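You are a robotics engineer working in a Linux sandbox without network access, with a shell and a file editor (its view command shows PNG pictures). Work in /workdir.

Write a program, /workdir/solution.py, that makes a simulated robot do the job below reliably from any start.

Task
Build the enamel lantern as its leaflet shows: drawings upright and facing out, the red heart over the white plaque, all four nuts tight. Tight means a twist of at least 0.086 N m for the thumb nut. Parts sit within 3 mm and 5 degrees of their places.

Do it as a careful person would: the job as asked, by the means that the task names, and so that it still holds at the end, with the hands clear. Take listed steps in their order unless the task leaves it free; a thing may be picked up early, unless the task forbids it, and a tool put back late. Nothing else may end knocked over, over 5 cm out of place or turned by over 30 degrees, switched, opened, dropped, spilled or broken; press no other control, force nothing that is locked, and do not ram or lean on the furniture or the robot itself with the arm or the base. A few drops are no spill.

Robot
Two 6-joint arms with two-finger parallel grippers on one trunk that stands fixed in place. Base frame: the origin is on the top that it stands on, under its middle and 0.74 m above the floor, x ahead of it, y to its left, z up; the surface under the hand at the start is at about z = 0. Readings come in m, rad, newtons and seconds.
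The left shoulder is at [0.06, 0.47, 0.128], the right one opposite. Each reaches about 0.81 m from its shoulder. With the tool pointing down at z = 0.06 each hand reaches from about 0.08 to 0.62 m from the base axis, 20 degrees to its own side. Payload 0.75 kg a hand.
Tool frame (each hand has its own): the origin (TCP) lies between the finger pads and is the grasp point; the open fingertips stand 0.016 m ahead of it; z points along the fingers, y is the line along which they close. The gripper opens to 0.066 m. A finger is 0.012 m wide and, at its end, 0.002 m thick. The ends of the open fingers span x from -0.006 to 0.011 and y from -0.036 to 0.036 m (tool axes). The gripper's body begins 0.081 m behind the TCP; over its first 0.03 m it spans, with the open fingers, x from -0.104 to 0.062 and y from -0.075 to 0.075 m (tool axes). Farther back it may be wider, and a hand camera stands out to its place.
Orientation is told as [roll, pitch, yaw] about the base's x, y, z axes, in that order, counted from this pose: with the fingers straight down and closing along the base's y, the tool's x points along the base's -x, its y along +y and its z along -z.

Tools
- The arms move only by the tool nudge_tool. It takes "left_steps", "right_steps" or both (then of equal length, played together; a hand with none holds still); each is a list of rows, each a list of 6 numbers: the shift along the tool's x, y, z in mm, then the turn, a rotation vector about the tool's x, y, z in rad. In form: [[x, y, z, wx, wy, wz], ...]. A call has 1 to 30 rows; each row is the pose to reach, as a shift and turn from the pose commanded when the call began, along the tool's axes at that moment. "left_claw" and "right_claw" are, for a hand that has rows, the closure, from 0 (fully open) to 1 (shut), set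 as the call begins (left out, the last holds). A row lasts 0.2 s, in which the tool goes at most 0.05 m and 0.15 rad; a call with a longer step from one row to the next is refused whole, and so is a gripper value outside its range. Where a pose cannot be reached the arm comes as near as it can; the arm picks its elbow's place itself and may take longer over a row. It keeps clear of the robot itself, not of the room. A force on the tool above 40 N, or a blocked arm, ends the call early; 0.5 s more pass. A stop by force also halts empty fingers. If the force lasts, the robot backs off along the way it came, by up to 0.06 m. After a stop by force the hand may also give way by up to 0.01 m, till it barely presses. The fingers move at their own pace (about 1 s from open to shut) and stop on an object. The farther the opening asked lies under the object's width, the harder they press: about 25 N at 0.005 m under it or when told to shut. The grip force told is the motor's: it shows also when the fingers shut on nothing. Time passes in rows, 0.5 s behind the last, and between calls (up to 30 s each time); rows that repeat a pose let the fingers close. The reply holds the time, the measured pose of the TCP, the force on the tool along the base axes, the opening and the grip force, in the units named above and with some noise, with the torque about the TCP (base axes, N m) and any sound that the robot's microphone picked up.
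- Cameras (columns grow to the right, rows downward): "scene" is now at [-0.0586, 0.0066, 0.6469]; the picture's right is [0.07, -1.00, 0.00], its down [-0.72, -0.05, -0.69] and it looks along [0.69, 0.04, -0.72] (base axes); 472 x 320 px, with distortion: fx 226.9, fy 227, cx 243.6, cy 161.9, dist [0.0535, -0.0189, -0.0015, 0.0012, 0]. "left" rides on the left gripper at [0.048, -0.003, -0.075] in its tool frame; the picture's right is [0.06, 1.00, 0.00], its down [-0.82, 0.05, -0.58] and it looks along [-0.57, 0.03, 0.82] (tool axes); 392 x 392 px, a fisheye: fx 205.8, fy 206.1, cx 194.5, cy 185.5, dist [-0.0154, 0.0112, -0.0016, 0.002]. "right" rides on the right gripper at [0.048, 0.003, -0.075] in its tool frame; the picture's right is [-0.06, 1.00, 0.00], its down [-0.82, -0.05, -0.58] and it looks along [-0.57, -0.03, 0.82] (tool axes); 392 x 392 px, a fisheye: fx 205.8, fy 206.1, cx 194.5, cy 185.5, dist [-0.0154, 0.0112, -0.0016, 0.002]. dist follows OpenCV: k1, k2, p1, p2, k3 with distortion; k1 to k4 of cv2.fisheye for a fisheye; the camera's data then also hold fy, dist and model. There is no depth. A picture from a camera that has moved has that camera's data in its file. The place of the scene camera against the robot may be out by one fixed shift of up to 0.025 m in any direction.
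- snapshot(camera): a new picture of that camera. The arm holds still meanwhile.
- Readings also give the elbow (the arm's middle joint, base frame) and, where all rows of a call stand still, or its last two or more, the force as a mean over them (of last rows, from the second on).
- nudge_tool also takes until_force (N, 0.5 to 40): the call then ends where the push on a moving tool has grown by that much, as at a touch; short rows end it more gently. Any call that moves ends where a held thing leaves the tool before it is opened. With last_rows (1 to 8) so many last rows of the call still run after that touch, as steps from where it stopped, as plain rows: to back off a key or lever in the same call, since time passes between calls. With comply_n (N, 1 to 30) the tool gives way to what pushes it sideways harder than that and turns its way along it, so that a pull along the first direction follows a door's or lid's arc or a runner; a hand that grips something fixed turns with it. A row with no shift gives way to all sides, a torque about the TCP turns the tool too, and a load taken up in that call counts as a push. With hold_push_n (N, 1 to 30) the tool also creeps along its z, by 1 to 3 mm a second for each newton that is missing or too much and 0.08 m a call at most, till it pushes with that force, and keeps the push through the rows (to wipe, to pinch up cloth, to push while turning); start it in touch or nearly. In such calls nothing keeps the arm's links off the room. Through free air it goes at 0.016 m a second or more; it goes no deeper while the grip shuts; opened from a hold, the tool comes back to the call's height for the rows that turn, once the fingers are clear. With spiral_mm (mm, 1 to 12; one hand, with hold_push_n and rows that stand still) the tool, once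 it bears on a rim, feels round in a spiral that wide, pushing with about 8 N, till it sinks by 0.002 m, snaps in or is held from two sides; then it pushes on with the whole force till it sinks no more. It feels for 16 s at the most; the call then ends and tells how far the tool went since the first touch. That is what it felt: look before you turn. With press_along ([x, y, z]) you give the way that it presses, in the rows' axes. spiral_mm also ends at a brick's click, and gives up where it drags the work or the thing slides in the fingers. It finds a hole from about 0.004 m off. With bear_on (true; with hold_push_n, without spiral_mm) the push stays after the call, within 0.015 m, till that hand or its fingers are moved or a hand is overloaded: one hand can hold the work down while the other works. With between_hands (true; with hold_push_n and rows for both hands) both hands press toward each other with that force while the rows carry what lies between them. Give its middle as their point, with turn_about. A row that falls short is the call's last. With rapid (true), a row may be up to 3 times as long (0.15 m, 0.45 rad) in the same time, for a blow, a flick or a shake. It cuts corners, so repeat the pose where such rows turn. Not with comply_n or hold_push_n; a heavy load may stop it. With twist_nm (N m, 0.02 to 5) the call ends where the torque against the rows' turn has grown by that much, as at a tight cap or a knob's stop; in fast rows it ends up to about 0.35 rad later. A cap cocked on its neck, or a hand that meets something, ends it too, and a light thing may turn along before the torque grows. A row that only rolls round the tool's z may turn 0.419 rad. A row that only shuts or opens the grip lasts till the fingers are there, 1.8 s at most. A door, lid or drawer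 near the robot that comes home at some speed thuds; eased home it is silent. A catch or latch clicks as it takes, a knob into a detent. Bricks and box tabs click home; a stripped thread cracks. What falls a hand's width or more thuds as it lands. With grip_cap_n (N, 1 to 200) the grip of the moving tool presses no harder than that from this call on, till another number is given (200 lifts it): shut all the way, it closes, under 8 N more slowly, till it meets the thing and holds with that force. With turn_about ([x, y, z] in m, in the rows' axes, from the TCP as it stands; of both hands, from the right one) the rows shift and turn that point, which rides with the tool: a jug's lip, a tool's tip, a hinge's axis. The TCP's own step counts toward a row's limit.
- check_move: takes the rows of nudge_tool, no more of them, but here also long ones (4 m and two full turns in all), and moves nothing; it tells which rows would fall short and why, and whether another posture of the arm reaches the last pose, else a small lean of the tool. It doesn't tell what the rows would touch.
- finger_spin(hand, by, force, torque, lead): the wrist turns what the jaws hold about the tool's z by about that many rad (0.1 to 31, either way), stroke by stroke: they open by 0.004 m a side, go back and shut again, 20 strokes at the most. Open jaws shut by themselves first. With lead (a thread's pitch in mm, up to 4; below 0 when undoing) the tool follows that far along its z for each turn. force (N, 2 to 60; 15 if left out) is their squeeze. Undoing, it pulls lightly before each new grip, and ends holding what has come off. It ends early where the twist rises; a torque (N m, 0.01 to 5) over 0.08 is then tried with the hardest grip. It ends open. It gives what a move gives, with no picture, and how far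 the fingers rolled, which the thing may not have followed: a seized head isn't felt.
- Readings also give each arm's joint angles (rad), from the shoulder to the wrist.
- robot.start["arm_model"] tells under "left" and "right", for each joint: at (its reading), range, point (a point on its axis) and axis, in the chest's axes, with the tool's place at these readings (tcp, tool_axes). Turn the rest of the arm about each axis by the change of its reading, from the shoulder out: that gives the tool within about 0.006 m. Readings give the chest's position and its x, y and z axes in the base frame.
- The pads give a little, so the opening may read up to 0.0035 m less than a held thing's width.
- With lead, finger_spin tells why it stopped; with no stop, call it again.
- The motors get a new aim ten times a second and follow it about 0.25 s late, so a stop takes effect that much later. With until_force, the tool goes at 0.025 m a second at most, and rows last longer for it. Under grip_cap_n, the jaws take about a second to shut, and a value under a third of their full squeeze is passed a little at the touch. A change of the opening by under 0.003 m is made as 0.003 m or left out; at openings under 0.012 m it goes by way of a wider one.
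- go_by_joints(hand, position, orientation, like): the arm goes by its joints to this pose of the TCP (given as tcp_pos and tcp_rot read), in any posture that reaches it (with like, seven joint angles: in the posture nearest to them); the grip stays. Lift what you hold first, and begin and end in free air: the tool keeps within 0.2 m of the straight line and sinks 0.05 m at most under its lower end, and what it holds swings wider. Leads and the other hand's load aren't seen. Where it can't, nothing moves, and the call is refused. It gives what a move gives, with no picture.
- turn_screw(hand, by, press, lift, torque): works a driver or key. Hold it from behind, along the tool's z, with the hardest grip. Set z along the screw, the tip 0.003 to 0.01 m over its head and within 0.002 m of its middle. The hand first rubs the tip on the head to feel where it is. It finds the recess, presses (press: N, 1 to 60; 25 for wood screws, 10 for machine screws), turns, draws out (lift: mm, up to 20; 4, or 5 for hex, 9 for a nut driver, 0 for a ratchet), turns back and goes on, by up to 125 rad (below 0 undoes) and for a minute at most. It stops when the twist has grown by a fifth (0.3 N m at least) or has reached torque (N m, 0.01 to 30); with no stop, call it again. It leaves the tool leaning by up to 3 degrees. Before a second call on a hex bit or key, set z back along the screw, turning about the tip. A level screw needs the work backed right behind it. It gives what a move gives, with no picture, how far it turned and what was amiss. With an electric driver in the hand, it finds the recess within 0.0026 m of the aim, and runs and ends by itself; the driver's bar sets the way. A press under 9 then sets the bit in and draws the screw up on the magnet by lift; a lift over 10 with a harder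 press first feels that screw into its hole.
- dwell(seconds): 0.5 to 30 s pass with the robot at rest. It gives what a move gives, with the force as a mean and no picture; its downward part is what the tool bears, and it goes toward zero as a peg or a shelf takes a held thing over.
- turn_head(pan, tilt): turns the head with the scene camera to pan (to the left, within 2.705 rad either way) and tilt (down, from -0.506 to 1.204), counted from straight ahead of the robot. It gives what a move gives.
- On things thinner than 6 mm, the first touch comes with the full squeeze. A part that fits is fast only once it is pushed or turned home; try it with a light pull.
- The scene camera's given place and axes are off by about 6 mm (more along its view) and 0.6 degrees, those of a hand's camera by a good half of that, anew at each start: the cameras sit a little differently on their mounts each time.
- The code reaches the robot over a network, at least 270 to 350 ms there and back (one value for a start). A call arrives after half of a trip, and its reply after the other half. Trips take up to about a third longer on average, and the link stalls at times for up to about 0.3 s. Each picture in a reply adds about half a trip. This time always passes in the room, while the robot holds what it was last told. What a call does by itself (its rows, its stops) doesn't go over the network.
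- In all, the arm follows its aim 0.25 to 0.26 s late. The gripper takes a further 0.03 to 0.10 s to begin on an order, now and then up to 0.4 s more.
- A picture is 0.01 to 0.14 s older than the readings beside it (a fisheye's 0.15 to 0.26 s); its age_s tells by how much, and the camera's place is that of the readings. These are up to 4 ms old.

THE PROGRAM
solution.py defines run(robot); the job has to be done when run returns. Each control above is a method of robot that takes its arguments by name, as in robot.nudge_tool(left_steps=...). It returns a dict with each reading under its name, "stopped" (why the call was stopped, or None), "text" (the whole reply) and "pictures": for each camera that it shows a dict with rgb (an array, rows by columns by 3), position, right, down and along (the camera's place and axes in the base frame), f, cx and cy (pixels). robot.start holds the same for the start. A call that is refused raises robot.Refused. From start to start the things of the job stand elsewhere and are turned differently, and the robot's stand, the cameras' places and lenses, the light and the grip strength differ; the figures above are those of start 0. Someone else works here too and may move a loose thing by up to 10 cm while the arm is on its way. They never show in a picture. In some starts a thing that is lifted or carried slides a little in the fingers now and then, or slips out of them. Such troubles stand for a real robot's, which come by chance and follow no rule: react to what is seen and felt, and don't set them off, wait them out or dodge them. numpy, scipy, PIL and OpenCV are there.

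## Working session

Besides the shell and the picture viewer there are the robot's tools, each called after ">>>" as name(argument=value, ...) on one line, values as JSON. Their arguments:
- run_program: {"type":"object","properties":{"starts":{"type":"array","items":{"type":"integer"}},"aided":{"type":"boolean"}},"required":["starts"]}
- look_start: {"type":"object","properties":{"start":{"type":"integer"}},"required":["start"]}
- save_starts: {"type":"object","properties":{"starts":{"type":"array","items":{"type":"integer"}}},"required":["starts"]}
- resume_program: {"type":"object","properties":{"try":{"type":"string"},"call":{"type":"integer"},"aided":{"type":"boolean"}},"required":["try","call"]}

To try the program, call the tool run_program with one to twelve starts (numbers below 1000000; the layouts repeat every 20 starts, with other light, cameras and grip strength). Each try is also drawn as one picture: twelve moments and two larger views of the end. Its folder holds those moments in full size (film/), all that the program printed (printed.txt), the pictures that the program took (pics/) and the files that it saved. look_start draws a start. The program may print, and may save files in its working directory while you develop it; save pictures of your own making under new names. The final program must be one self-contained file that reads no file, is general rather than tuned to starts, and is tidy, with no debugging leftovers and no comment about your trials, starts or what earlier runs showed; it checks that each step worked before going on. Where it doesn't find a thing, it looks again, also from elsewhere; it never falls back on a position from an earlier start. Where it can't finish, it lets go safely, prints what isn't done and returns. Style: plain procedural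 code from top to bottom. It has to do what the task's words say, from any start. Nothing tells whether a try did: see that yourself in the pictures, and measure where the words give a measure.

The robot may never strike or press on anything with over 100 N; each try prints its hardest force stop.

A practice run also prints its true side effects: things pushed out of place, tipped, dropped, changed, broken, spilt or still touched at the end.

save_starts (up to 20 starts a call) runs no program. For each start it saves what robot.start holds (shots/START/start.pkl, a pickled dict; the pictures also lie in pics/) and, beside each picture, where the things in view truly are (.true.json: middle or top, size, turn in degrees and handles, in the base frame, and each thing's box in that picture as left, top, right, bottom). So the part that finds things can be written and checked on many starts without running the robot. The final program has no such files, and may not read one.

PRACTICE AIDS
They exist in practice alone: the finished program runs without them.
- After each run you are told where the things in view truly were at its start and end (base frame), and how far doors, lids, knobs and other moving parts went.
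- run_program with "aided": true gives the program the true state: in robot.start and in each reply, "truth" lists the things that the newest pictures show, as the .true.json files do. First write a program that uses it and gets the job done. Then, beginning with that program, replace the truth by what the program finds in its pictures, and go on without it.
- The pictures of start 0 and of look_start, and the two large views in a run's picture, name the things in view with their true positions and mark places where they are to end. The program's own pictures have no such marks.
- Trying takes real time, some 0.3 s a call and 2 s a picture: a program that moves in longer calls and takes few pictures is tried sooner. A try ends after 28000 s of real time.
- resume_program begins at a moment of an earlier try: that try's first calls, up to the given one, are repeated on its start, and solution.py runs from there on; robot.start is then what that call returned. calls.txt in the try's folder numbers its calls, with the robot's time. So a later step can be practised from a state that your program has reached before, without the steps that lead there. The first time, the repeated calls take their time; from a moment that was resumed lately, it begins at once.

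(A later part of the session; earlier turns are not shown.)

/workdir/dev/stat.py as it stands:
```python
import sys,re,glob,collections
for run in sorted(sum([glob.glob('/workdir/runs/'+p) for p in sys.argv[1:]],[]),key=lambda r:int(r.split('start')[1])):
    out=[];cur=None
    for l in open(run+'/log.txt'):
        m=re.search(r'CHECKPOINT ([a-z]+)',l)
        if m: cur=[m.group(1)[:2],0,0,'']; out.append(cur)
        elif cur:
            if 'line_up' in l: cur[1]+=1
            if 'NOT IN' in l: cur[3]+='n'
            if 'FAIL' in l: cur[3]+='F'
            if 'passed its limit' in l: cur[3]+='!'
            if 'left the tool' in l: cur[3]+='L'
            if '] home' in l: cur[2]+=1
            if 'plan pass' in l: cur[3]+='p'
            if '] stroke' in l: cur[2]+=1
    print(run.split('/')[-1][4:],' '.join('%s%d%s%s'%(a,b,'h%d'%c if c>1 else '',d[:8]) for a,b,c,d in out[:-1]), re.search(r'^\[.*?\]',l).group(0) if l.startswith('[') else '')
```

>>> run_program(starts=[3,7,8,11,13,15,17,19,20,24,30,36], aided=true)

```text
start 3: the program ran to its end; ended at 2213 s after 958 calls; force stops 0; side effects: none; picture: runs/035_start3/film.png
truly, at the start (base frame, m): lantern base middle [0.288, -0.007, 0.057], turned -88.0 degrees; candle cup middle [0.309, 0.1, 0.011], turned -97.0 degrees; tea light middle [0.31, 0.17, 0.015], turned 42.0 degrees; grooved post middle [0.394, 0.112, 0.058], turned -88.0 degrees; grooved post middle [0.391, 0.172, 0.058], turned -88.0 degrees; grooved post middle [0.389, 0.232, 0.058], turned -88.0 degrees; grooved post middle [0.386, 0.292, 0.058], turned -88.0 degrees; red heart panel middle [0.417, -0.242, 0.045], turned -88.0 degrees; yellow star panel middle [0.347, -0.145, 0.045], turned -88.0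 degrees; green leaf panel middle [0.351, -0.245, 0.045], turned -88.0 degrees; blue flower panel middle [0.413, -0.143, 0.045], turned -88.0 degrees; top frame middle [0.246, -0.194, 0.019], turned -88.0 degrees; copper dome middle [0.413, 0.412, 0.018], turned 114.0 degrees; thumb nut middle [0.219, 0.105, 0.014], turned 92.0 degrees; thumb nut middle [0.216, 0.165, 0.014], turned 92.0 degrees; thumb nut middle [0.223, 0.234, 0.014], turned 51.0 degrees
truly, at the end (base frame, m): lantern base middle [0.286, 0.022, 0.057], turned -97.0 degrees; grooved post middle [0.25, 0.068, 0.056], turned -97.0 degrees; grooved post middle [0.239, -0.013, 0.056], turned 172.0 degrees; grooved post middle [0.321, -0.024, 0.056], turned 171.0 degrees; red heart panel middle [0.245, 0.027, 0.059], turned -97.0 degrees; yellow star panel middle [0.281, -0.019, 0.059], turned -8.0 degrees; blue flower panel middle [0.291, 0.063, 0.059], turned 173.0 degrees; top frame middle [0.286, 0.022, 0.098], turned -97.0 degrees; copper dome middle [0.287, 0.021, 0.114], turned 63.0 degrees; thumb nut middle [0.321, -0.024, 0.11], turned -46.0 degrees; thumb nut middle [0.24, -0.013, 0.11], turned -119.0 degrees; thumb nut middle [0.332, 0.057, 0.11], turned 161.0 degrees; thumb nut middle [0.25, 0.068, 0.11], turned -116.0 degrees; post holder middle [0.39, 0.203, 0.021], turned -87.0 degrees; red towel middle [0.586, -0.38, 0.026], its own corners [[0.642, -0.469, 0.001], [0.532, -0.39, 0.001], [0.651, -0.346, 0.001], [0.554, -0.446, 0.018]], 16% lying open; panel holder middle [0.378, -0.195, 0.015], turned -87.0 degrees
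the lantern is not where it was
The lantern is built.

start 7: the program ran to its end; ended at 2442 s after 1055 calls; force stops 0; side effects: none; picture: runs/035_start7/film.png
truly, at the start (base frame, m): lantern base middle [0.341, -0.042, 0.057], turned -90.0 degrees; candle cup middle [0.361, 0.083, 0.011], turned 90.0 degrees; tea light middle [0.383, 0.183, 0.015], turned 81.0 degrees; grooved post middle [0.451, 0.073, 0.058], turned -90.0 degrees; grooved post middle [0.451, 0.133, 0.058], turned -90.0 degrees; grooved post middle [0.45, 0.193, 0.058], turned -90.0 degrees; grooved post middle [0.45, 0.253, 0.058], turned -90.0 degrees; red heart panel middle [0.461, -0.282, 0.045], turned -90.0 degrees; yellow star panel middle [0.394, -0.182, 0.045], turned -90.0 degrees; green leaf panel middle [0.395, -0.282, 0.045], turned -90.0 degrees; blue flower panel middle [0.46, -0.182, 0.045], turned -90.0 degrees; top frame middle [0.292, -0.227, 0.019], turned -90.0 degrees; copper dome middle [0.245, 0.352, 0.018], turned 81.0 degrees; thumb nut middle [0.276, 0.073, 0.014], turned 90.0 degrees; thumb nut middle [0.327, 0.143, 0.014], turned 145.0 degrees; thumb nut middle [0.275, 0.193, 0.014], turned 90.0 degrees
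truly, at the end (base frame, m): lantern base middle [0.302, -0.03, 0.057], turned -94.0 degrees; grooved post middle [0.264, 0.013, 0.056], turned -94.0 degrees; grooved post middle [0.259, -0.069, 0.056], turned 176.0 degrees; grooved post middle [0.341, -0.074, 0.056], turned 176.0 degrees; red heart panel middle [0.262, -0.028, 0.059], turned -94.0 degrees; yellow star panel middle [0.3, -0.071, 0.059], turned -3.0 degrees; blue flower panel middle [0.305, 0.011, 0.059], turned 177.0 degrees; top frame middle [0.302, -0.031, 0.098], turned -94.0 degrees; copper dome middle [0.303, -0.031, 0.114], turned 48.0 degrees; thumb nut middle [0.341, -0.074, 0.11], turned -177.0 degrees; thumb nut middle [0.259, -0.069, 0.11], turned -142.0 degrees; thumb nut middle [0.346, 0.008, 0.11], turned -146.0 degrees; thumb nut middle [0.264, 0.013, 0.11], turned -173.0 degrees; panel holder middle [0.423, -0.232, 0.015], turned -89.0 degrees; red towel middle [0.636, -0.43, 0.026], its own corners [[0.692, -0.519, 0.001], [0.582, -0.44, 0.001], [0.701, -0.396, 0.001], [0.604, -0.496, 0.018]], 16% lying open; post holder middle [0.446, 0.166, 0.021], turned -89.0 degrees
The lantern is built.

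start 8: the program ran to its end; ended at 1900 s after 852 calls; force stops 0; side effects: none; picture: runs/035_start8/film.png
truly, at the start (base frame, m): lantern base middle [0.237, -0.045, 0.057], turned -89.0 degrees; candle cup middle [0.255, 0.08, 0.011], turned 91.0 degrees; tea light middle [0.238, 0.189, 0.015], turned 11.0 degrees; grooved post middle [0.345, 0.071, 0.058], turned -89.0 degrees; grooved post middle [0.345, 0.131, 0.058], turned -89.0 degrees; grooved post middle [0.344, 0.191, 0.058], turned -89.0 degrees; grooved post middle [0.343, 0.251, 0.058], turned -89.0 degrees; red heart panel middle [0.358, -0.284, 0.045], turned -89.0 degrees; yellow star panel middle [0.291, -0.184, 0.045], turned -89.0 degrees; green leaf panel middle [0.292, -0.284, 0.045], turned -89.0 degrees; blue flower panel middle [0.357, -0.184, 0.045], turned -89.0 degrees; top frame middle [0.189, -0.231, 0.019], turned -89.0 degrees; copper dome middle [0.162, 0.351, 0.018], turned -40.0 degrees; thumb nut middle [0.17, 0.069, 0.014], turned 91.0 degrees; thumb nut middle [0.17, 0.129, 0.014], turned 91.0 degrees; thumb nut middle [0.286, 0.17, 0.014], turned 158.0 degrees
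truly, at the end (base frame, m): lantern base middle [0.236, -0.041, 0.057], turned -89.0 degrees; tea light middle [0.236, -0.041, 0.032], turned -19.0 degrees; grooved post middle [0.194, -0.001, 0.057], turned -89.0 degrees; grooved post middle [0.276, 0.001, 0.057], turned -89.0 degrees; grooved post middle [0.195, -0.083, 0.057], turned 180.0 degrees; grooved post middle [0.278, -0.082, 0.057], turned -179.0 degrees; red heart panel middle [0.195, -0.042, 0.059], turned -89.0 degrees; yellow star panel middle [0.236, -0.083, 0.059], turned 0.0 degrees; green leaf panel middle [0.277, -0.04, 0.059], turned 91.0 degrees; blue flower panel middle [0.235, 0.0, 0.059], turned -179.0 degrees; top frame middle [0.392, -0.486, 0.004], turned -160.0 degrees; copper dome middle [0.162, 0.351, 0.018], turned -40.0 degrees; thumb nut middle [0.171, 0.069, 0.014], turned 91.0 degrees; thumb nut middle [0.17, 0.129, 0.014], turned 91.0 degrees; thumb nut middle [0.286, 0.171, 0.014], turned 158.0 degrees; thumb nut middle [0.194, 0.25, 0.014], turned 87.0 degrees
the frame would not enter its seat
the frame would not enter its seat
the frame is no longer in the right hand
the frame is not where it was
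the frame is not where it was
the frame is not where it was
the frame is not where it was
giving up
Not done: frame, nut, nut, nut, nut, dome

start 11: the program ran to its end; ended at 2727 s after 1133 calls; force stops 0; side effects: none; picture: runs/035_start11/film.png
truly, at the start (base frame, m): lantern base middle [0.33, -0.04, 0.057], turned -90.0 degrees; candle cup middle [0.357, 0.091, 0.011], turned 107.0 degrees; tea light middle [0.35, 0.201, 0.015], turned -39.0 degrees; grooved post middle [0.44, 0.075, 0.058], turned -90.0 degrees; grooved post middle [0.44, 0.135, 0.058], turned -90.0 degrees; grooved post middle [0.44, 0.195, 0.058], turned -90.0 degrees; grooved post middle [0.44, 0.255, 0.058], turned -90.0 degrees; red heart panel middle [0.449, -0.28, 0.045], turned -90.0 degrees; yellow star panel middle [0.383, -0.18, 0.045], turned -90.0 degrees; green leaf panel middle [0.383, -0.28, 0.045], turned -90.0 degrees; blue flower panel middle [0.449, -0.18, 0.045], turned -90.0 degrees; top frame middle [0.28, -0.225, 0.019], turned -90.0 degrees; copper dome middle [0.413, 0.35, 0.018], turned 104.0 degrees; thumb nut middle [0.265, 0.075, 0.014], turned 90.0 degrees; thumb nut middle [0.265, 0.135, 0.014], turned 90.0 degrees; thumb nut middle [0.265, 0.195, 0.014], turned 90.0 degrees
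truly, at the end (base frame, m): lantern base middle [0.296, -0.019, 0.057], turned -89.0 degrees; grooved post middle [0.254, 0.022, 0.056], turned -177.0 degrees; grooved post middle [0.256, -0.061, 0.056], turned -179.0 degrees; grooved post middle [0.338, -0.059, 0.056], turned 180.0 degrees; red heart panel middle [0.256, -0.019, 0.059], turned -89.0 degrees; yellow star panel middle [0.297, -0.06, 0.059], turned 2.0 degrees; green leaf panel middle [0.338, -0.018, 0.059], turned 91.0 degrees; blue flower panel middle [0.296, 0.023, 0.059], turned -179.0 degrees; top frame middle [0.296, -0.018, 0.098], turned -90.0 degrees; copper dome middle [0.48, 0.329, 0.018], turned 102.0 degrees; thumb nut middle [0.338, -0.059, 0.11], turned 176.0 degrees; thumb nut middle [0.256, -0.06, 0.11], turned -174.0 degrees; thumb nut middle [0.254, 0.022, 0.11], turned -79.0 degrees; thumb nut middle [0.336, 0.023, 0.11], turned -59.0 degrees; panel holder middle [0.412, -0.23, 0.015], turned -90.0 degrees; red towel middle [0.636, -0.43, 0.026], its own corners [[0.692, -0.519, 0.001], [0.582, -0.44, 0.001], [0.701, -0.396, 0.001], [0.605, -0.496, 0.018]], 16% lying open
the nut is no longer in the left hand
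the nut is not where it was
the right arm was stopped on its way
the right arm was stopped on its way
the right arm was stopped on its way
the left arm was stopped on its way
the left arm was stopped on its way
the left arm was stopped on its way
the left arm was stopped on its way
giving up
the left arm was stopped on its way
the left arm was stopped on its way
Not done: dome

start 13: the program ran to its end; ended at 2364 s after 1018 calls; force stops 0; side effects: none; picture: runs/035_start13/film.png
truly, at the start (base frame, m): lantern base middle [0.192, -0.001, 0.057], turned -91.0 degrees; candle cup middle [0.206, 0.109, 0.011], turned 99.0 degrees; tea light middle [0.207, 0.173, 0.015], turned -88.0 degrees; grooved post middle [0.305, 0.112, 0.058], turned -91.0 degrees; grooved post middle [0.306, 0.172, 0.058], turned -91.0 degrees; grooved post middle [0.308, 0.231, 0.058], turned -91.0 degrees; grooved post middle [0.309, 0.291, 0.058], turned -91.0 degrees; red heart panel middle [0.304, -0.244, 0.045], turned -91.0 degrees; yellow star panel middle [0.241, -0.142, 0.045], turned -91.0 degrees; green leaf panel middle [0.238, -0.242, 0.045], turned -91.0 degrees; blue flower panel middle [0.307, -0.144, 0.045], turned -91.0 degrees; top frame middle [0.137, -0.184, 0.019], turned -91.0 degrees; copper dome middle [0.219, 0.289, 0.024], turned 89.0 degrees; thumb nut middle [0.13, 0.116, 0.014], turned 89.0 degrees; thumb nut middle [0.131, 0.176, 0.014], turned 89.0 degrees; thumb nut middle [0.133, 0.236, 0.014], turned 89.0 degrees
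truly, at the end (base frame, m): lantern base middle [0.186, 0.007, 0.057], turned -107.0 degrees; grooved post middle [0.16, 0.059, 0.056], turned -108.0 degrees; grooved post middle [0.238, 0.034, 0.056], turned -107.0 degrees; grooved post middle [0.135, -0.02, 0.056], turned 163.0 degrees; grooved post middle [0.213, -0.044, 0.056], turned 163.0 degrees; red heart panel middle [0.148, 0.02, 0.059], turned -108.0 degrees; yellow star panel middle [0.174, -0.032, 0.059], turned -18.0 degrees; green leaf panel middle [0.226, -0.006, 0.059], turned 72.0 degrees; top frame middle [0.187, 0.007, 0.098], turned -107.0 degrees; copper dome middle [0.187, 0.006, 0.114], turned 56.0 degrees; thumb nut middle [0.213, -0.044, 0.11], turned 178.0 degrees; thumb nut middle [0.135, -0.019, 0.11], turned -154.0 degrees; thumb nut middle [0.238, 0.034, 0.11], turned -150.0 degrees; thumb nut middle [0.159, 0.059, 0.11], turned -124.0 degrees; red towel middle [0.486, -0.38, 0.026], its own corners [[0.542, -0.469, 0.001], [0.432, -0.39, 0.001], [0.551, -0.346, 0.001], [0.454, -0.446, 0.018]], 16% lying open; post holder middle [0.307, 0.201, 0.021], turned -92.0 degrees
the nut would not enter its seat
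The lantern is built.

start 15: the program ran to its end; ended at 2231 s after 951 calls; force stops 0; side effects: none; picture: runs/035_start15/film.png
truly, at the start (base frame, m): lantern base middle [0.23, -0.04, 0.057], turned -90.0 degrees; candle cup middle [0.267, 0.083, 0.011], turned -176.0 degrees; tea light middle [0.255, 0.165, 0.015], turned 90.0 degrees; grooved post middle [0.34, 0.075, 0.058], turned -90.0 degrees; grooved post middle [0.34, 0.135, 0.058], turned -90.0 degrees; grooved post middle [0.34, 0.195, 0.058], turned -90.0 degrees; grooved post middle [0.34, 0.255, 0.058], turned -90.0 degrees; red heart panel middle [0.349, -0.28, 0.045], turned -90.0 degrees; yellow star panel middle [0.283, -0.18, 0.045], turned -90.0 degrees; green leaf panel middle [0.283, -0.28, 0.045], turned -90.0 degrees; blue flower panel middle [0.349, -0.18, 0.045], turned -90.0 degrees; top frame middle [0.18, -0.225, 0.019], turned -90.0 degrees; copper dome middle [0.237, 0.29, 0.024], turned 64.0 degrees; thumb nut middle [0.165, 0.075, 0.014], turned 90.0 degrees; thumb nut middle [0.17, 0.204, 0.014], turned -31.0 degrees; thumb nut middle [0.265, 0.216, 0.014], turned -27.0 degrees
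truly, at the end (base frame, m): lantern base middle [0.235, -0.041, 0.057], turned -93.0 degrees; grooved post middle [0.197, 0.002, 0.056], turned -94.0 degrees; grooved post middle [0.192, -0.08, 0.056], turned -94.0 degrees; grooved post middle [0.274, -0.085, 0.056], turned 177.0 degrees; red heart panel middle [0.194, -0.04, 0.059], turned -94.0 degrees; yellow star panel middle [0.233, -0.083, 0.059], turned -3.0 degrees; blue flower panel middle [0.238, -0.001, 0.059], turned 177.0 degrees; top frame middle [0.235, -0.041, 0.098], turned -94.0 degrees; copper dome middle [0.234, -0.042, 0.114], turned 44.0 degrees; thumb nut middle [0.274, -0.085, 0.11], turned -137.0 degrees; thumb nut middle [0.192, -0.08, 0.11], turned 33.0 degrees; thumb nut middle [0.279, -0.003, 0.11], turned 85.0 degrees; thumb nut middle [0.197, 0.002, 0.11], turned -166.0 degrees; red towel middle [0.536, -0.43, 0.026], its own corners [[0.592, -0.519, 0.001], [0.482, -0.44, 0.001], [0.601, -0.396, 0.001], [0.505, -0.496, 0.018]], 16% lying open; panel holder middle [0.31, -0.231, 0.015], turned -91.0 degrees; post holder middle [0.341, 0.166, 0.021], turned -89.0 degrees
The lantern is built.

start 17: the program ran to its end; ended at 2742 s after 1138 calls; force stops 0; side effects: none; picture: runs/035_start17/film.png
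truly, at the start (base frame, m): lantern base middle [0.33, -0.04, 0.057], turned -90.0 degrees; candle cup middle [0.35, 0.085, 0.011], turned 90.0 degrees; tea light middle [0.366, 0.169, 0.015], turned 86.0 degrees; grooved post middle [0.44, 0.075, 0.058], turned -90.0 degrees; grooved post middle [0.44, 0.135, 0.058], turned -90.0 degrees; grooved post middle [0.44, 0.195, 0.058], turned -90.0 degrees; grooved post middle [0.44, 0.255, 0.058], turned -90.0 degrees; red heart panel middle [0.449, -0.28, 0.045], turned -90.0 degrees; yellow star panel middle [0.383, -0.18, 0.045], turned -90.0 degrees; green leaf panel middle [0.383, -0.28, 0.045], turned -90.0 degrees; blue flower panel middle [0.449, -0.18, 0.045], turned -90.0 degrees; top frame middle [0.28, -0.225, 0.019], turned -90.0 degrees; copper dome middle [0.447, 0.347, 0.018], turned 133.0 degrees; thumb nut middle [0.265, 0.075, 0.014], turned 90.0 degrees; thumb nut middle [0.265, 0.135, 0.014], turned 90.0 degrees; thumb nut middle [0.265, 0.195, 0.014], turned 90.0 degrees
truly, at the end (base frame, m): lantern base middle [0.288, -0.021, 0.057], turned -93.0 degrees; grooved post middle [0.25, 0.023, 0.056], turned -93.0 degrees; grooved post middle [0.244, -0.06, 0.056], turned -94.0 degrees; grooved post middle [0.327, -0.064, 0.056], turned 177.0 degrees; red heart panel middle [0.247, -0.019, 0.059], turned -93.0 degrees; yellow star panel middle [0.286, -0.062, 0.059], turned -3.0 degrees; blue flower panel middle [0.29, 0.02, 0.059], turned 177.0 degrees; top frame middle [0.289, -0.021, 0.098], turned -93.0 degrees; copper dome middle [0.288, -0.021, 0.114], turned 85.0 degrees; thumb nut middle [0.327, -0.064, 0.11], turned 176.0 degrees; thumb nut middle [0.245, -0.059, 0.11], turned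 -164.0 degrees; thumb nut middle [0.331, 0.018, 0.11], turned -125.0 degrees; thumb nut middle [0.249, 0.023, 0.11], turned -28.0 degrees; panel holder middle [0.409, -0.229, 0.015], turned -92.0 degrees; red towel middle [0.636, -0.43, 0.026], its own corners [[0.692, -0.519, 0.001], [0.582, -0.44, 0.001], [0.701, -0.396, 0.001], [0.604, -0.496, 0.018]], 16% lying open; post holder middle [0.441, 0.165, 0.021], turned -89.0 degrees
the cup is no longer in the left hand
The lantern is built.

start 19: the program ran to its end; ended at 2286 s after 935 calls; force stops 0; side effects: none; picture: runs/035_start19/film.png
truly, at the start (base frame, m): lantern base middle [0.33, -0.04, 0.057], turned -90.0 degrees; candle cup middle [0.35, 0.085, 0.011], turned 90.0 degrees; tea light middle [0.362, 0.171, 0.015], turned -172.0 degrees; grooved post middle [0.44, 0.075, 0.058], turned -90.0 degrees; grooved post middle [0.44, 0.135, 0.058], turned -90.0 degrees; grooved post middle [0.44, 0.195, 0.058], turned -90.0 degrees; grooved post middle [0.44, 0.255, 0.058], turned -90.0 degrees; red heart panel middle [0.449, -0.28, 0.045], turned -90.0 degrees; yellow star panel middle [0.383, -0.18, 0.045], turned -90.0 degrees; green leaf panel middle [0.383, -0.28, 0.045], turned -90.0 degrees; blue flower panel middle [0.449, -0.18, 0.045], turned -90.0 degrees; top frame middle [0.28, -0.225, 0.019], turned -90.0 degrees; copper dome middle [0.339, 0.317, 0.022], turned 32.0 degrees; thumb nut middle [0.265, 0.075, 0.014], turned 90.0 degrees; thumb nut middle [0.314, 0.15, 0.014], turned -29.0 degrees; thumb nut middle [0.265, 0.195, 0.014], turned 90.0 degrees
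truly, at the end (base frame, m): lantern base middle [0.299, -0.018, 0.057], turned -91.0 degrees; grooved post middle [0.259, 0.024, 0.056], turned -91.0 degrees; grooved post middle [0.258, -0.058, 0.056], turned -180.0 degrees; grooved post middle [0.34, -0.06, 0.056], turned 179.0 degrees; red heart panel middle [0.259, -0.018, 0.059], turned -92.0 degrees; yellow star panel middle [0.298, -0.059, 0.059], turned -2.0 degrees; blue flower panel middle [0.301, 0.023, 0.059], turned 179.0 degrees; top frame middle [0.299, -0.017, 0.098], turned -91.0 degrees; copper dome middle [0.299, -0.019, 0.114], turned 1.0 degrees; thumb nut middle [0.339, -0.06, 0.11], turned -173.0 degrees; thumb nut middle [0.257, -0.058, 0.11], turned 52.0 degrees; thumb nut middle [0.341, 0.022, 0.11], turned -134.0 degrees; thumb nut middle [0.259, 0.024, 0.11], turned -90.0 degrees; panel holder middle [0.409, -0.23, 0.015], turned -90.0 degrees; red towel middle [0.636, -0.43, 0.026], its own corners [[0.692, -0.519, 0.001], [0.582, -0.44, 0.001], [0.701, -0.396, 0.001], [0.604, -0.496, 0.018]], 16% lying open; post holder middle [0.441, 0.166, 0.021], turned -89.0 degrees
The lantern is built.

start 20: the program ran to its end; ended at 2399 s after 1004 calls; force stops 0; side effects: none; picture: runs/035_start20/film.png
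truly, at the start (base frame, m): lantern base middle [0.33, 0.01, 0.057], turned -90.0 degrees; candle cup middle [0.35, 0.135, 0.011], turned 90.0 degrees; tea light middle [0.355, 0.215, 0.015], turned 90.0 degrees; grooved post middle [0.44, 0.125, 0.058], turned -90.0 degrees; grooved post middle [0.44, 0.185, 0.058], turned -90.0 degrees; grooved post middle [0.44, 0.245, 0.058], turned -90.0 degrees; grooved post middle [0.44, 0.305, 0.058], turned -90.0 degrees; red heart panel middle [0.449, -0.23, 0.045], turned -90.0 degrees; yellow star panel middle [0.383, -0.13, 0.045], turned -90.0 degrees; green leaf panel middle [0.383, -0.23, 0.045], turned -90.0 degrees; blue flower panel middle [0.449, -0.13, 0.045], turned -90.0 degrees; top frame middle [0.28, -0.175, 0.019], turned -90.0 degrees; copper dome middle [0.35, 0.3, 0.024], turned 90.0 degrees; thumb nut middle [0.265, 0.125, 0.014], turned 90.0 degrees; thumb nut middle [0.265, 0.185, 0.014], turned 90.0 degrees; thumb nut middle [0.265, 0.245, 0.014], turned 90.0 degrees
truly, at the end (base frame, m): lantern base middle [0.292, 0.031, 0.057], turned -117.0 degrees; grooved post middle [0.273, 0.087, 0.056], turned 153.0 degrees; grooved post middle [0.347, 0.05, 0.056], turned 154.0 degrees; grooved post middle [0.237, 0.013, 0.056], turned 154.0 degrees; grooved post middle [0.31, -0.024, 0.056], turned 152.0 degrees; red heart panel middle [0.255, 0.049, 0.059], turned -116.0 degrees; yellow star panel middle [0.274, -0.005, 0.059], turned -27.0 degrees; green leaf panel middle [0.329, 0.012, 0.059], turned 64.0 degrees; top frame middle [0.292, 0.032, 0.098], turned -116.0 degrees; copper dome middle [0.291, 0.032, 0.114], turned 62.0 degrees; thumb nut middle [0.31, -0.024, 0.11], turned 145.0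 degrees; thumb nut middle [0.237, 0.013, 0.11], turned -145.0 degrees; thumb nut middle [0.347, 0.05, 0.11], turned -145.0 degrees; thumb nut middle [0.273, 0.086, 0.11], turned 16.0 degrees; post holder middle [0.44, 0.216, 0.021], turned -90.0 degrees; panel holder middle [0.41, -0.181, 0.015], turned -90.0 degrees
the lantern is not where it was
The lantern is built.

start 24: the program ran to its end; ended at 2313 s after 989 calls; force stops 0; side effects: none; picture: runs/035_start24/film.png
truly, at the start (base frame, m): lantern base middle [0.23, -0.04, 0.057], turned -90.0 degrees; candle cup middle [0.25, 0.065, 0.011], turned 107.0 degrees; tea light middle [0.233, 0.135, 0.015], turned -42.0 degrees; grooved post middle [0.34, 0.075, 0.058], turned -90.0 degrees; grooved post middle [0.34, 0.135, 0.058], turned -90.0 degrees; grooved post middle [0.34, 0.195, 0.058], turned -90.0 degrees; grooved post middle [0.34, 0.255, 0.058], turned -90.0 degrees; red heart panel middle [0.349, -0.28, 0.045], turned -90.0 degrees; yellow star panel middle [0.283, -0.18, 0.045], turned -90.0 degrees; green leaf panel middle [0.283, -0.28, 0.045], turned -90.0 degrees; blue flower panel middle [0.349, -0.18, 0.045], turned -90.0 degrees; top frame middle [0.18, -0.225, 0.019], turned -90.0 degrees; copper dome middle [0.249, 0.323, 0.021], turned 41.0 degrees; thumb nut middle [0.165, 0.075, 0.014], turned 90.0 degrees; thumb nut middle [0.254, 0.22, 0.014], turned 138.0 degrees; thumb nut middle [0.165, 0.195, 0.014], turned 90.0 degrees
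truly, at the end (base frame, m): lantern base middle [0.228, -0.035, 0.057], turned -85.0 degrees; grooved post middle [0.183, 0.002, 0.056], turned -85.0 degrees; grooved post middle [0.19, -0.08, 0.056], turned -85.0 degrees; grooved post middle [0.273, -0.073, 0.056], turned -85.0 degrees; red heart panel middle [0.187, -0.039, 0.059], turned -85.0 degrees; yellow star panel middle [0.232, -0.076, 0.059], turned 5.0 degrees; blue flower panel middle [0.224, 0.006, 0.059], turned -174.0 degrees; top frame middle [0.228, -0.034, 0.098], turned -85.0 degrees; copper dome middle [0.228, -0.035, 0.114], turned 16.0 degrees; thumb nut middle [0.272, -0.072, 0.11], turned -138.0 degrees; thumb nut middle [0.265, 0.009, 0.11], turned -99.0 degrees; thumb nut middle [0.191, -0.079, 0.11], turned -169.0 degrees; thumb nut middle [0.184, 0.002, 0.11], turned 7.0 degrees; red towel middle [0.536, -0.43, 0.026], its own corners [[0.592, -0.519, 0.001], [0.482, -0.44, 0.001], [0.601, -0.396, 0.001], [0.504, -0.496, 0.018]], 16% lying open; panel holder middle [0.309, -0.231, 0.015], turned -90.0 degrees; post holder middle [0.34, 0.166, 0.021], turned -90.0 degrees
the nut is not where it was
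The lantern is built.

start 30: the program ran to its end; ended at 2200 s after 965 calls; force stops 0; side effects: none; picture: runs/035_start30/film.png
truly, at the start (base frame, m): lantern base middle [0.23, -0.04, 0.057], turned -90.0 degrees; candle cup middle [0.266, 0.079, 0.011], turned -29.0 degrees; tea light middle [0.255, 0.165, 0.015], turned 90.0 degrees; grooved post middle [0.34, 0.075, 0.058], turned -90.0 degrees; grooved post middle [0.34, 0.135, 0.058], turned -90.0 degrees; grooved post middle [0.34, 0.195, 0.058], turned -90.0 degrees; grooved post middle [0.34, 0.255, 0.058], turned -90.0 degrees; red heart panel middle [0.349, -0.28, 0.045], turned -90.0 degrees; yellow star panel middle [0.283, -0.18, 0.045], turned -90.0 degrees; green leaf panel middle [0.283, -0.28, 0.045], turned -90.0 degrees; blue flower panel middle [0.349, -0.18, 0.045], turned -90.0 degrees; top frame middle [0.18, -0.225, 0.019], turned -90.0 degrees; copper dome middle [0.211, 0.309, 0.023], turned -75.0 degrees; thumb nut middle [0.165, 0.075, 0.014], turned 90.0 degrees; thumb nut middle [0.145, 0.202, 0.014], turned -3.0 degrees; thumb nut middle [0.254, 0.215, 0.014], turned -177.0 degrees
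truly, at the end (base frame, m): lantern base middle [0.233, -0.034, 0.057], turned -98.0 degrees; grooved post middle [0.198, 0.012, 0.056], turned -98.0 degrees; grooved post middle [0.28, 0.001, 0.056], turned -98.0 degrees; grooved post middle [0.187, -0.069, 0.056], turned -98.0 degrees; grooved post middle [0.268, -0.081, 0.056], turned 172.0 degrees; red heart panel middle [0.193, -0.028, 0.059], turned -98.0 degrees; yellow star panel middle [0.227, -0.074, 0.059], turned -8.0 degrees; blue flower panel middle [0.239, 0.007, 0.059], turned 172.0 degrees; top frame middle [0.233, -0.034, 0.098], turned -98.0 degrees; copper dome middle [0.233, -0.035, 0.114], turned -99.0 degrees; thumb nut middle [0.267, -0.081, 0.11], turned -153.0 degrees; thumb nut middle [0.186, -0.069, 0.11], turned 114.0 degrees; thumb nut middle [0.279, 0.0, 0.11], turned -53.0 degrees; thumb nut middle [0.198, 0.012, 0.11], turned 0.0 degrees; red towel middle [0.536, -0.43, 0.026], its own corners [[0.592, -0.519, 0.001], [0.482, -0.44, 0.001], [0.601, -0.396, 0.001], [0.505, -0.496, 0.018]], 16% lying open; panel holder middle [0.308, -0.231, 0.015], turned -91.0 degrees
The lantern is built.

start 36: the program ran to its end; ended at 2726 s after 1188 calls; force stops 0; side effects: none; picture: runs/035_start36/film.png
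truly, at the start (base frame, m): lantern base middle [0.28, 0.01, 0.057], turned -90.0 degrees; candle cup middle [0.3, 0.135, 0.011], turned 90.0 degrees; tea light middle [0.288, 0.223, 0.015], turned -169.0 degrees; grooved post middle [0.39, 0.125, 0.058], turned -90.0 degrees; grooved post middle [0.39, 0.185, 0.058], turned -90.0 degrees; grooved post middle [0.39, 0.245, 0.058], turned -90.0 degrees; grooved post middle [0.39, 0.305, 0.058], turned -90.0 degrees; red heart panel middle [0.399, -0.23, 0.045], turned -90.0 degrees; yellow star panel middle [0.333, -0.13, 0.045], turned -90.0 degrees; green leaf panel middle [0.333, -0.23, 0.045], turned -90.0 degrees; blue flower panel middle [0.399, -0.13, 0.045], turned -90.0 degrees; top frame middle [0.23, -0.175, 0.019], turned -90.0 degrees; copper dome middle [0.251, 0.361, 0.022], turned 161.0 degrees; thumb nut middle [0.215, 0.125, 0.014], turned 90.0 degrees; thumb nut middle [0.333, 0.276, 0.014], turned 153.0 degrees; thumb nut middle [0.215, 0.245, 0.014], turned 90.0 degrees
truly, at the end (base frame, m): lantern base middle [0.284, 0.013, 0.057], turned -104.0 degrees; grooved post middle [0.254, 0.063, 0.056], turned -104.0 degrees; grooved post middle [0.334, 0.043, 0.056], turned -104.0 degrees; grooved post middle [0.234, -0.017, 0.056], turned 168.0 degrees; grooved post middle [0.314, -0.037, 0.056], turned 166.0 degrees; red heart panel middle [0.244, 0.022, 0.059], turned -104.0 degrees; yellow star panel middle [0.274, -0.027, 0.059], turned -14.0 degrees; blue flower panel middle [0.294, 0.052, 0.059], turned 166.0 degrees; top frame middle [0.284, 0.013, 0.098], turned -105.0 degrees; copper dome middle [0.285, 0.012, 0.114], turned 132.0 degrees; thumb nut middle [0.314, -0.037, 0.11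], turned 158.0 degrees; thumb nut middle [0.334, 0.042, 0.11], turned -130.0 degrees; thumb nut middle [0.234, -0.017, 0.11], turned -153.0 degrees; thumb nut middle [0.254, 0.062, 0.11], turned 22.0 degrees; post holder middle [0.39, 0.214, 0.021], turned -90.0 degrees; red towel middle [0.586, -0.38, 0.026], its own corners [[0.642, -0.469, 0.001], [0.532, -0.39, 0.001], [0.651, -0.346, 0.001], [0.554, -0.446, 0.018]], 16% lying open
the frame would not enter its seat
The lantern is built.
```

```bash
cd /workdir/dev; python stat.py '035_*'; cat seg.sh; grep -nE "FAIL|CHECKPOINT|!!" ../runs/035_start11/log.txt | tail -50 | cut -c1-220
```

```text
start3 cu4 li3 po3 po6h2 po3 po5 ye16nn re3 bl6 gr5 fr8 nu5h9p nu6h9F nu4h9 nu3h9 do5 [958 2213s]
start7 cu5 li3 po4 po4 po4 po2 ye6 re3 bl9 gr5 fr25n nu14h9pnn nu4h9p nu6h9 nu5h9 do3 [1055 2442s]
start8 cu8 li8 po7h2 po2 po3 po4 ye3 re6 bl6 gr6 fr80FnFLFFFF [852 1900s]
start11 cu3 li3 po5 po6 po7 po4 ye4 re5 bl5 gr2 fr32 nu3h9p nu8h9pn nu9h9nnLFpF nu3h9 do0FFFFFFF [1133 2727s]
start13 cu3 li5 po4 po4 po3 po2 ye5h2 re2 bl8 gr6 fr7 nu29h9nnnnnFn nu3h9 nu5h9 nu4h9 do2 [1018 2364s]
start15 cu3 li4 po7 po6 po6 po6 ye3 re4 bl2 gr9n fr16 nu8h9nn nu4h9p nu7h9n nu2h9 do3 [951 2231s]
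start17 cu5LF li7 po3 po8h2 po6 po4 ye3 re5h2 bl4 gr5 fr47 nu5h9p nu7h9pn nu4h9 nu6h9 do7 [1138 2742s]
start19 cu9n li5 po7 po3 po6 po4 ye5 re3 bl4 gr4 fr4 nu4h9p nu4h9p nu2h9 nu4h9 do8 [935 2286s]
start20 cu4 li5 po5 po4 po4 po5 ye2 re4 bl4 gr6 fr19 nu8h9pn nu4h9F nu8h9n nu5h9 do6 [1004 2398s]
start24 cu7 li3 po4 po6 po3 po9 ye7 re8n bl4 gr5 fr4 nu8h9n nu3h9pFp nu5h9 nu7h10n do5 [989 2313s]
start30 cu6 li2 po4h2 po6 po3 po7 ye3 re22nnnn bl5 gr5 fr14n nu3h9 nu3h8p nu3h9 nu4h9 do2 [965 2200s]
start36 cu3 li3 po4 po2 po2 po8 ye5n re11h2n bl4 gr5 fr80F nu9h9p nu2h9 nu6h10 nu4h9 do3 [1188 2726s]
#!/bin/bash
# seg.sh RUN from to regex width   (from/to: call numbers)
awk -v a=$2 -v b=$3 '{n=substr($1,2)+0} /^\[/{p=(n>=a&&n<=b)} p' /workdir/runs/$1/log.txt | grep -E "${4:-.}" | sed -E 's/ +/ /g; s/\[ /[/g; s/; the commanded pose is now the measured one//' | cut -c1-${5:-150}
32:[44 105s] CHECKPOINT cup0
65:[70 166s] CHECKPOINT light1
97:[93 220s] CHECKPOINT post2
144:[127 300s] CHECKPOINT post3
193:[163 385s] CHECKPOINT post4
246:[201 473s] CHECKPOINT post5
287:[231 543s] CHECKPOINT yellow6
337:[271 642s] CHECKPOINT red7
391:[317 755s] CHECKPOINT blue8
444:[361 863s] CHECKPOINT green9
485:[396 956s] CHECKPOINT frame10
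651:[525 1225s] CHECKPOINT nut11
756:[634 1508s] !! nudge_tool stopped in row 3 (right hand): the torque grew by the amount asked; the commanded pose is now the measured one []
765:[641 1525s] !! nudge_tool stopped in row 13 (right hand): the torque grew by the amount asked; the commanded pose is now the measured one []
770:[644 1531s] CHECKPOINT nut12
893:[768 1829s] !! nudge_tool stopped in row 3 (right hand): the torque grew by the amount asked; the commanded pose is now the measured one []
912:[782 1858s] !! nudge_tool stopped in row 3 (right hand): the torque grew by the amount asked; the commanded pose is now the measured one []
917:[785 1864s] CHECKPOINT nut13
980:[841 1972s] !! nudge_tool stopped in row 3 (left hand): the held thing left the tool; the commanded pose is now the measured one [('heard', 'thud')]
981:[841 1972s] FAIL the nut is no longer in the left hand
988:[852 2004s] FAIL the nut is not where it was
1079:[946 2238s] !! nudge_tool stopped in row 3 (left hand): the torque grew by the amount asked; the commanded pose is now the measured one []
1100:[961 2271s] !! nudge_tool stopped in row 9 (left hand): the torque grew by the amount asked; the commanded pose is now the measured one []
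1105:[964 2277s] CHECKPOINT nut14
1187:[1051 2494s] !! nudge_tool stopped in row 3 (left hand): the torque grew by the amount asked; the commanded pose is now the measured one []
1202:[1062 2516s] !! nudge_tool stopped in row 3 (left hand): the torque grew by the amount asked; the commanded pose is now the measured one []
1207:[1065 2522s] CHECKPOINT dome15
1218:[1077 2557s] !! nudge_tool stopped in row 7 (right hand): the arm was blocked (hand on the other arm); the commanded pose is now the measured one []
1220:[1077 2557s] FAIL the right arm was stopped on its way
1227:[1088 2589s] !! nudge_tool stopped in row 7 (right hand): the arm was blocked (hand on the other arm); the commanded pose is now the measured one []
1229:[1088 2589s] FAIL the right arm was stopped on its way
1237:[1100 2624s] !! nudge_tool stopped in row 8 (right hand): the arm was blocked (hand on the other arm); the commanded pose is now the measured one []
1239:[1100 2624s] FAIL the right arm was stopped on its way
1249:[1118 2675s] !! nudge_tool None [('left hand out of reach, approached as far as the arm can', 'row 2 (row 2: the arm is stretched; short by 0.046 m and 0.07 rad)')]
1251:[1118 2675s] FAIL the left arm was stopped on its way
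1253:[1121 2686s] !! nudge_tool stopped in row 20 (left hand): the arm was blocked; the commanded pose is now the measured one []
1255:[1121 2686s] FAIL the left arm was stopped on its way
1257:[1124 2697s] !! nudge_tool stopped in row 20 (left hand): the arm was blocked; the commanded pose is now the measured one []
1259:[1124 2697s] FAIL the left arm was stopped on its way
1261:[1127 2708s] !! nudge_tool stopped in row 20 (left hand): the arm was blocked; the commanded pose is now the measured one []
1263:[1127 2708s] FAIL the left arm was stopped on its way
1265:[1130 2719s] !! nudge_tool stopped in row 20 (left hand): the arm was blocked; the commanded pose is now the measured one []
1268:[1133 2727s] !! nudge_tool None [('left hand out of reach, approached as far as the arm can', 'row 8 (row 8: joint 3 at its end (1 is at the shoulder); short by 0.01 m and 0.017 rad)')]
1270:[1133 2727s] CHECKPOINT end
```

View /workdir/runs/035_start11/film.png

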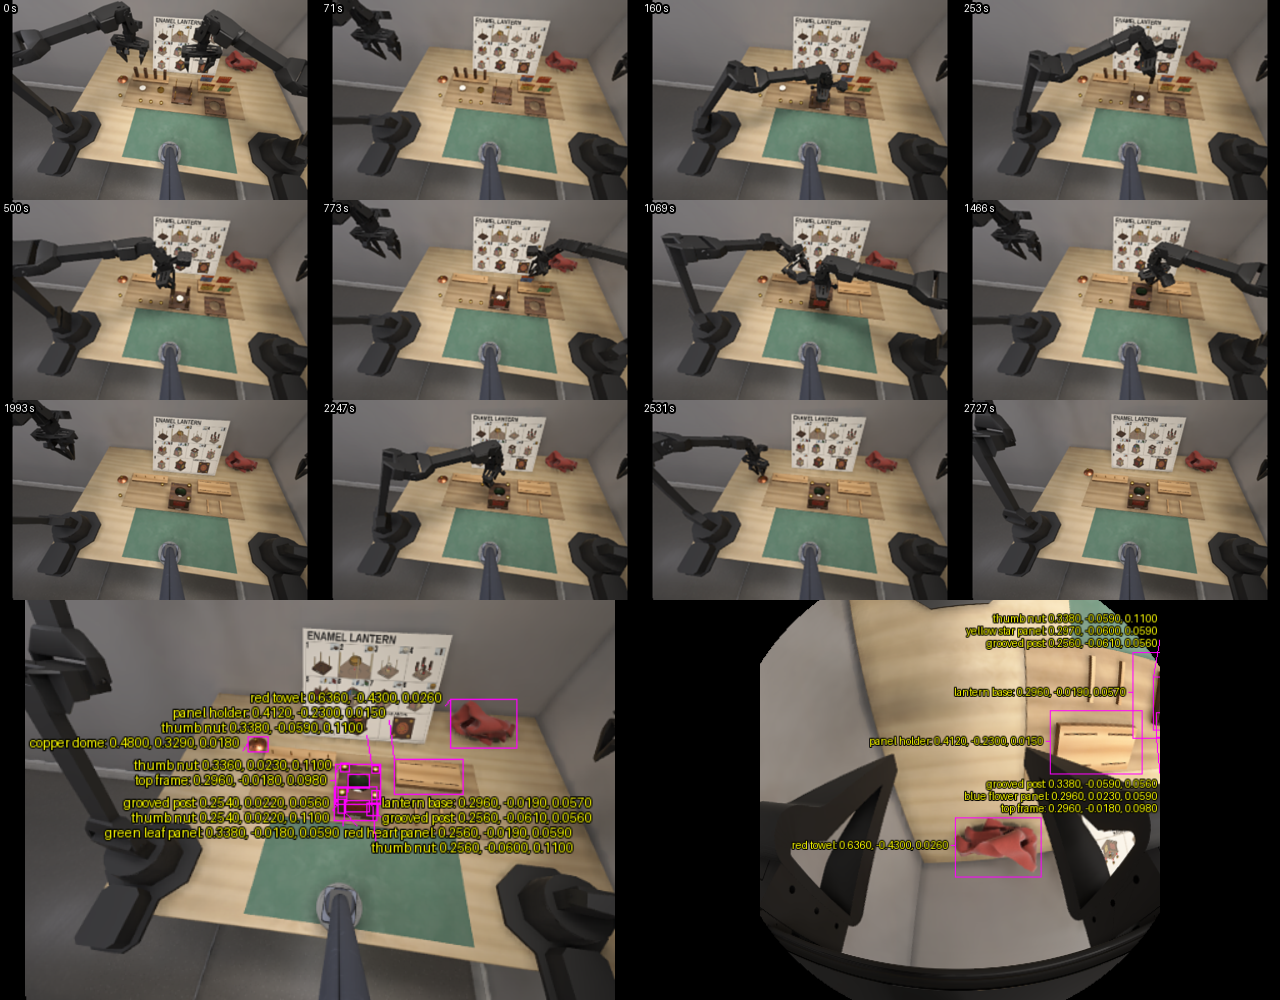

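```bash
cd /workdir/dev; bash seg.sh 035_start11 1062 1140 . 230
```

```text
[1062 2516s] !! nudge_tool stopped in row 3 (left hand): the torque grew by the amount asked []
[1062 2516s] stroke 37.610653587351706 stopped in row 3 (left hand): the torque grew by the amount asked [-0.01, 0.07, -0.1]
[1063 2518s] screw_down l 1 at [261.5 29.8 120.3] miss [0. -0. 0.] dq [0. -0.1 0.2 -0. -0.3 3. ] F [-0.7 2.4 -0.4] op 18.8
[1065 2522s] glide l 2 at [261.6 29.2 139.3] miss [-0.3 0.3 -0.7] dq [-0.3 2.5 -1.8 1.6 4.3 0.7] F [-0.1 -0.1 -1.7] op 66.0
[1065 2522s] DONE base[8.3 8.2 -1.2]([0.296, -0.019, 0.057], [0.006, 0.109], -89.0, 0) nut2[7.9 7.2 2.1]([0.254, 0.022, 0.11], [0.102, 0.118], -79.0, 0)
[1065 2522s] CHECKPOINT dome15
[1065 2522s] wall 7155
[1065 2522s] plan dome left [416.6 358.8 44.7 0. 0. -261.8]
[1066 2528s] travel l 16 at [413.7 357.6 88.9] miss [-2.6 -1.2 -0.6] dq [-4.9 -8.2 14.3 21.1 -10.4 -15.3] F [2.6 -0.8 0. ] op 66.0
[1067 2528s] pic left dome=0.84
[1068 2532s] glide l 5 at [415.9 355.7 62.6] miss [-2.4 -3.5 -1.6] dq [-0.4 1.9 4.2 24.6 -1. -4. ] F [0.9 -1.1 -1.1] op 32.0
[1069 2532s] pic left dome=0.85
[1070 2535s] glide l 7 at [417.6 358.6 42.2] miss [-0.7 -0.4 0. ] dq [0.8 -1. 1.5 1.6 0.2 -1.1] F [0.6 0.9 -1. ] op 32.0
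[1072 2541s] glide l 12 at [415.8 358.5 88.3] miss [-1. -0.4 1.2] dq [-0.1 -3.3 0.3 4.2 4.3 -0.8] F [-0.2 -0.5 -0.6] op 14.5
[1073 2541s] pic left dome=0.83
[1075 2548s] travel l 19 at [307.9 -9.5 162.4] miss [3.9 1.4 -1.6] dq [0.4 7.3 -8.7 -22.2 5. 13.9] F [-2.8 5.1 -4.1] op 14.5
[1077 2557s] !! nudge_tool stopped in row 7 (right hand): the arm was blocked (hand on the other arm) []
[1077 2557s] travel r 30 at [308.6 -117.7 162.2] miss [109. -80.1 32.9] dq [-296.2 -113.4 20.1 72.8 63.3 -93.8] F [1.4 2.2 -2.8] op 66.0
[1077 2557s] FAIL the right arm was stopped on its way
[1080 2566s] travel r 24 at [311.6 -477.8 260.6] miss [1.6 -7.8 0.6] dq [-23.5 8.7 -9.1 -10.5 4. 20.1] F [-0.7 0.5 -3.4] op 66.0
[1081 2567s] glide l 1 at [308.6 3.1 176.2] miss [2.6 6.6 4.6] dq [-0. 12.6 -38.8 -27.5 51.6 -34.5] F [1.7 -2.8 0.6] op 14.5
[1082 2572s] travel l 20 at [329.3 477.8 272.4] miss [19.8 7.9 12.1] dq [-11.2 61.8 -94.4 -25. 22.1 -33.7] F [3.5 -1.3 1. ] op 14.5
[1083 2572s] pic left dome=0.86
[1084 2572s] pic scene lantern=0.74
[1086 2581s] travel l 21 at [303.4 -4.3 166.2] miss [-0.6 6.6 2.1] dq [2.6 -14.9 19.5 -19.7 14.1 -13.9] F [-0.6 0.9 -0.7] op 14.5
[1088 2589s] !! nudge_tool stopped in row 7 (right hand): the arm was blocked (hand on the other arm) []
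[1088 2589s] travel r 30 at [302.1 -107.4 169.2] miss [103. -69.8 39.8] dq [-267.4 -109.7 5.4 46.9 71.8 -29.1] F [0.5 0.1 -0.4] op 66.0
[1088 2589s] FAIL the right arm was stopped on its way
[1091 2598s] travel r 25 at [311.7 -476.6 257.7] miss [1.7 -6.6 -2.3] dq [-22.2 0.6 7.1 -6. -15.3 21.7] F [0.6 0.2 -3.9] op 66.0
[1092 2600s] glide l 1 at [304.7 16.9 167.7] miss [1. 13.5 -4.8] dq [0.2 -1. 21.6 -37.2 43. -82.2] F [-0.9 2.2 -1.2] op 14.5
[1093 2605s] travel l 20 at [372.2 477.9 287.4] miss [62.6 8.3 26.9] dq [1.8 200.7 -277.7 -45.7 54.2 -63. ] F [5.4 -0.2 1.4] op 14.5
[1094 2605s] pic left dome=0.86
[1095 2608s] travel l 5 at [371.5 478.4 287.6] miss [61.9 8.8 27.1] dq [2.1 198.5 -276.1 -48.7 54.8 -64.1] F [4.5 -0.5 1.6] op 14.5
[1096 2608s] pic scene lantern=0.74
[1098 2616s] travel l 21 at [306.6 -1.6 166.9] miss [2.7 9.4 2.9] dq [-4. -12.9 13.4 -23.1 23.7 -57.7] F [-5. 9.4 -3.6] op 14.5
[1100 2624s] !! nudge_tool stopped in row 8 (right hand): the arm was blocked (hand on the other arm) []
[1100 2624s] travel r 30 at [300.7 -101.9 162.4] miss [101.7 -64.3 33.1] dq [-260.6 -87. 1. 37.7 63.9 -12.7] F [-0.2 1.4 -0.4] op 66.0
[1100 2624s] FAIL the right arm was stopped on its way
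[1103 2633s] travel r 25 at [310.4 -478.5 257.6] miss [0.4 -8.5 -2.4] dq [-34.8 -0.1 8.1 -0.8 -10.7 11.7] F [-0.1 1.7 -2.6] op 66.0
[1104 2635s] glide l 1 at [308.6 16.6 163. ] miss [2. 12.3 -8.1] dq [-0.5 -0.4 31.1 -37.3 28. -125.1] F [2.6 -6.4 2. ] op 14.5
[1106 2642s] travel l 19 at [494. 354.2 107.9] miss [76.8 -4.7 25.1] dq [-14. 188.6 -368.1 -67.6 162.9 -91.5] F [0.5 -0.8 -0.6] op 14.5
[1107 2642s] pic left dome=0.87
[1109 2649s] glide l 18 at [485.8 345.4 81.8] miss [68.4 -13.5 27.3] dq [-0.9 141.1 -315.5 -43.4 136. -64.1] F [0.4 -0.5 -0.9] op 14.5
[1110 2652s] settle l 11 at [481.3 346.7 84.9] miss [64.1 -12.2 30.5] dq [-8.2 116.9 -289. -25.6 123.2 -37.9] F [-2.6 0.7 -2.1] op 14.5
[1113 2664s] glide l 40 at [477.5 340.8 73.5] miss [60.4 -18.1 33.4] dq [-4.2 86.5 -257.2 2. 98.1 -24.5] F [0.9 -0.8 -1.5] op 14.5
[1115 2669s] glide l 7 at [536.9 309.5 135.3] miss [59.6 -31.6 36.9] dq [17.3 136.7 -331.6 17.4 111.9 0.6] F [3.2 -0.3 1. ] op 26.4
[1117 2673s] glide l 2 at [588.1 264.3 192.6] miss [51.1 -44.9 43.3] dq [35.2 205. -472. 31.7 172.6 15.5] F [-1.4 0.7 1.9] op 36.6
[1118 2675s] !! nudge_tool None [('left hand out of reach, approached as far as the arm can', 'row 2 (row 2: the arm is stretched; short by 0.046 m and 0.07 rad)')]
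[1118 2675s] travel l 18 at [609.1 238.8 216. ] miss [296.6 -229.2 -42.3] dq [370.4 1241.8 -1602.2 75.2 72.3 53.1] F [-3.5 1.4 -0.2] op 36.6
[1118 2675s] FAIL the left arm was stopped on its way
[1120 2680s] dip l 8 at [612.2 206.4 277.4] miss [4.5 -31. 47.4] dq [27.2 18.9 -155.5 53.4 -66. 153.3] F [-1.4 0.6 1.4] op 46.5
[1121 2686s] !! nudge_tool stopped in row 20 (left hand): the arm was blocked []
[1121 2686s] travel l 25 at [526.8 395.9 363.2] miss [215.9 -70.8 104.2] dq [107.3 1026.7 -1791.9 136.8 538.3 308.6] F [4.1 0.3 4.2] op 46.5
[1121 2686s] FAIL the left arm was stopped on its way
[1123 2692s] dip l 8 at [525. 374. 415.7] miss [5.1 -23.1 38. ] dq [21.6 -67.9 21.5 53.7 -147.6 131.5] F [3.5 -0.3 5.5] op 56.4
[1124 2697s] !! nudge_tool stopped in row 20 (left hand): the arm was blocked []
[1124 2697s] travel l 25 at [507.5 417.2 402.6] miss [196.6 -49.5 143.6] dq [50.9 947.7 -1803.5 177. 544. 358.3] F [2.7 -0.4 3.2] op 56.4
[1124 2697s] FAIL the left arm was stopped on its way
[1126 2702s] dip l 8 at [502.3 396.1 455. ] miss [3. -22.9 38.1] dq [26.2 -59.9 7. 45.8 -141.6 138.1] F [2.2 1. 5.6] op 65.3
[1127 2708s] !! nudge_tool stopped in row 20 (left hand): the arm was blocked []
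[1127 2708s] travel l 25 at [505. 420.2 407.2] miss [194.2 -46.5 148.1] dq [50.4 935.3 -1800.2 159.9 543. 352.3] F [1.8 -0.1 2.3] op 65.3
[1127 2708s] FAIL the left arm was stopped on its way
[1129 2713s] dip l 8 at [499. 399.8 460.6] miss [2.9 -21.3 39. ] dq [22.2 -74.1 33.6 46.3 -154.5 130.5] F [2.5 0.2 5.3] op 65.3
[1130 2719s] !! nudge_tool stopped in row 20 (left hand): the arm was blocked []
[1130 2719s] travel l 25 at [504.9 420.5 408. ] miss [194. -46.3 149. ] dq [46.7 927.3 -1786.2 168.2 536.1 364. ] F [-2.5 0.5 -4.6] op 65.3
[1132 2724s] dip l 8 at [498.1 400.8 460. ] miss [1.2 -21.5 40. ] dq [25.5 -60.5 -2.8 42.2 -136.2 133.7] F [3.1 0.4 4.9] op 65.3
[1133 2727s] !! nudge_tool None [('left hand out of reach, approached as far as the arm can', 'row 8 (row 8: joint 3 at its end (1 is at the shoulder); short by 0.01 m and 0.017 rad)')]
[1133 2727s] travel l 25 at [483.6 388.8 496.7] miss [171.6 -78.3 238.1] dq [86.9 772. -1787.2 234.5 334.3 606.3] F [2.9 0.1 6.3] op 65.3
[1133 2727s] CHECKPOINT end
[1133 2727s] cpu 243.747465163 wall 7386.047762393951
```

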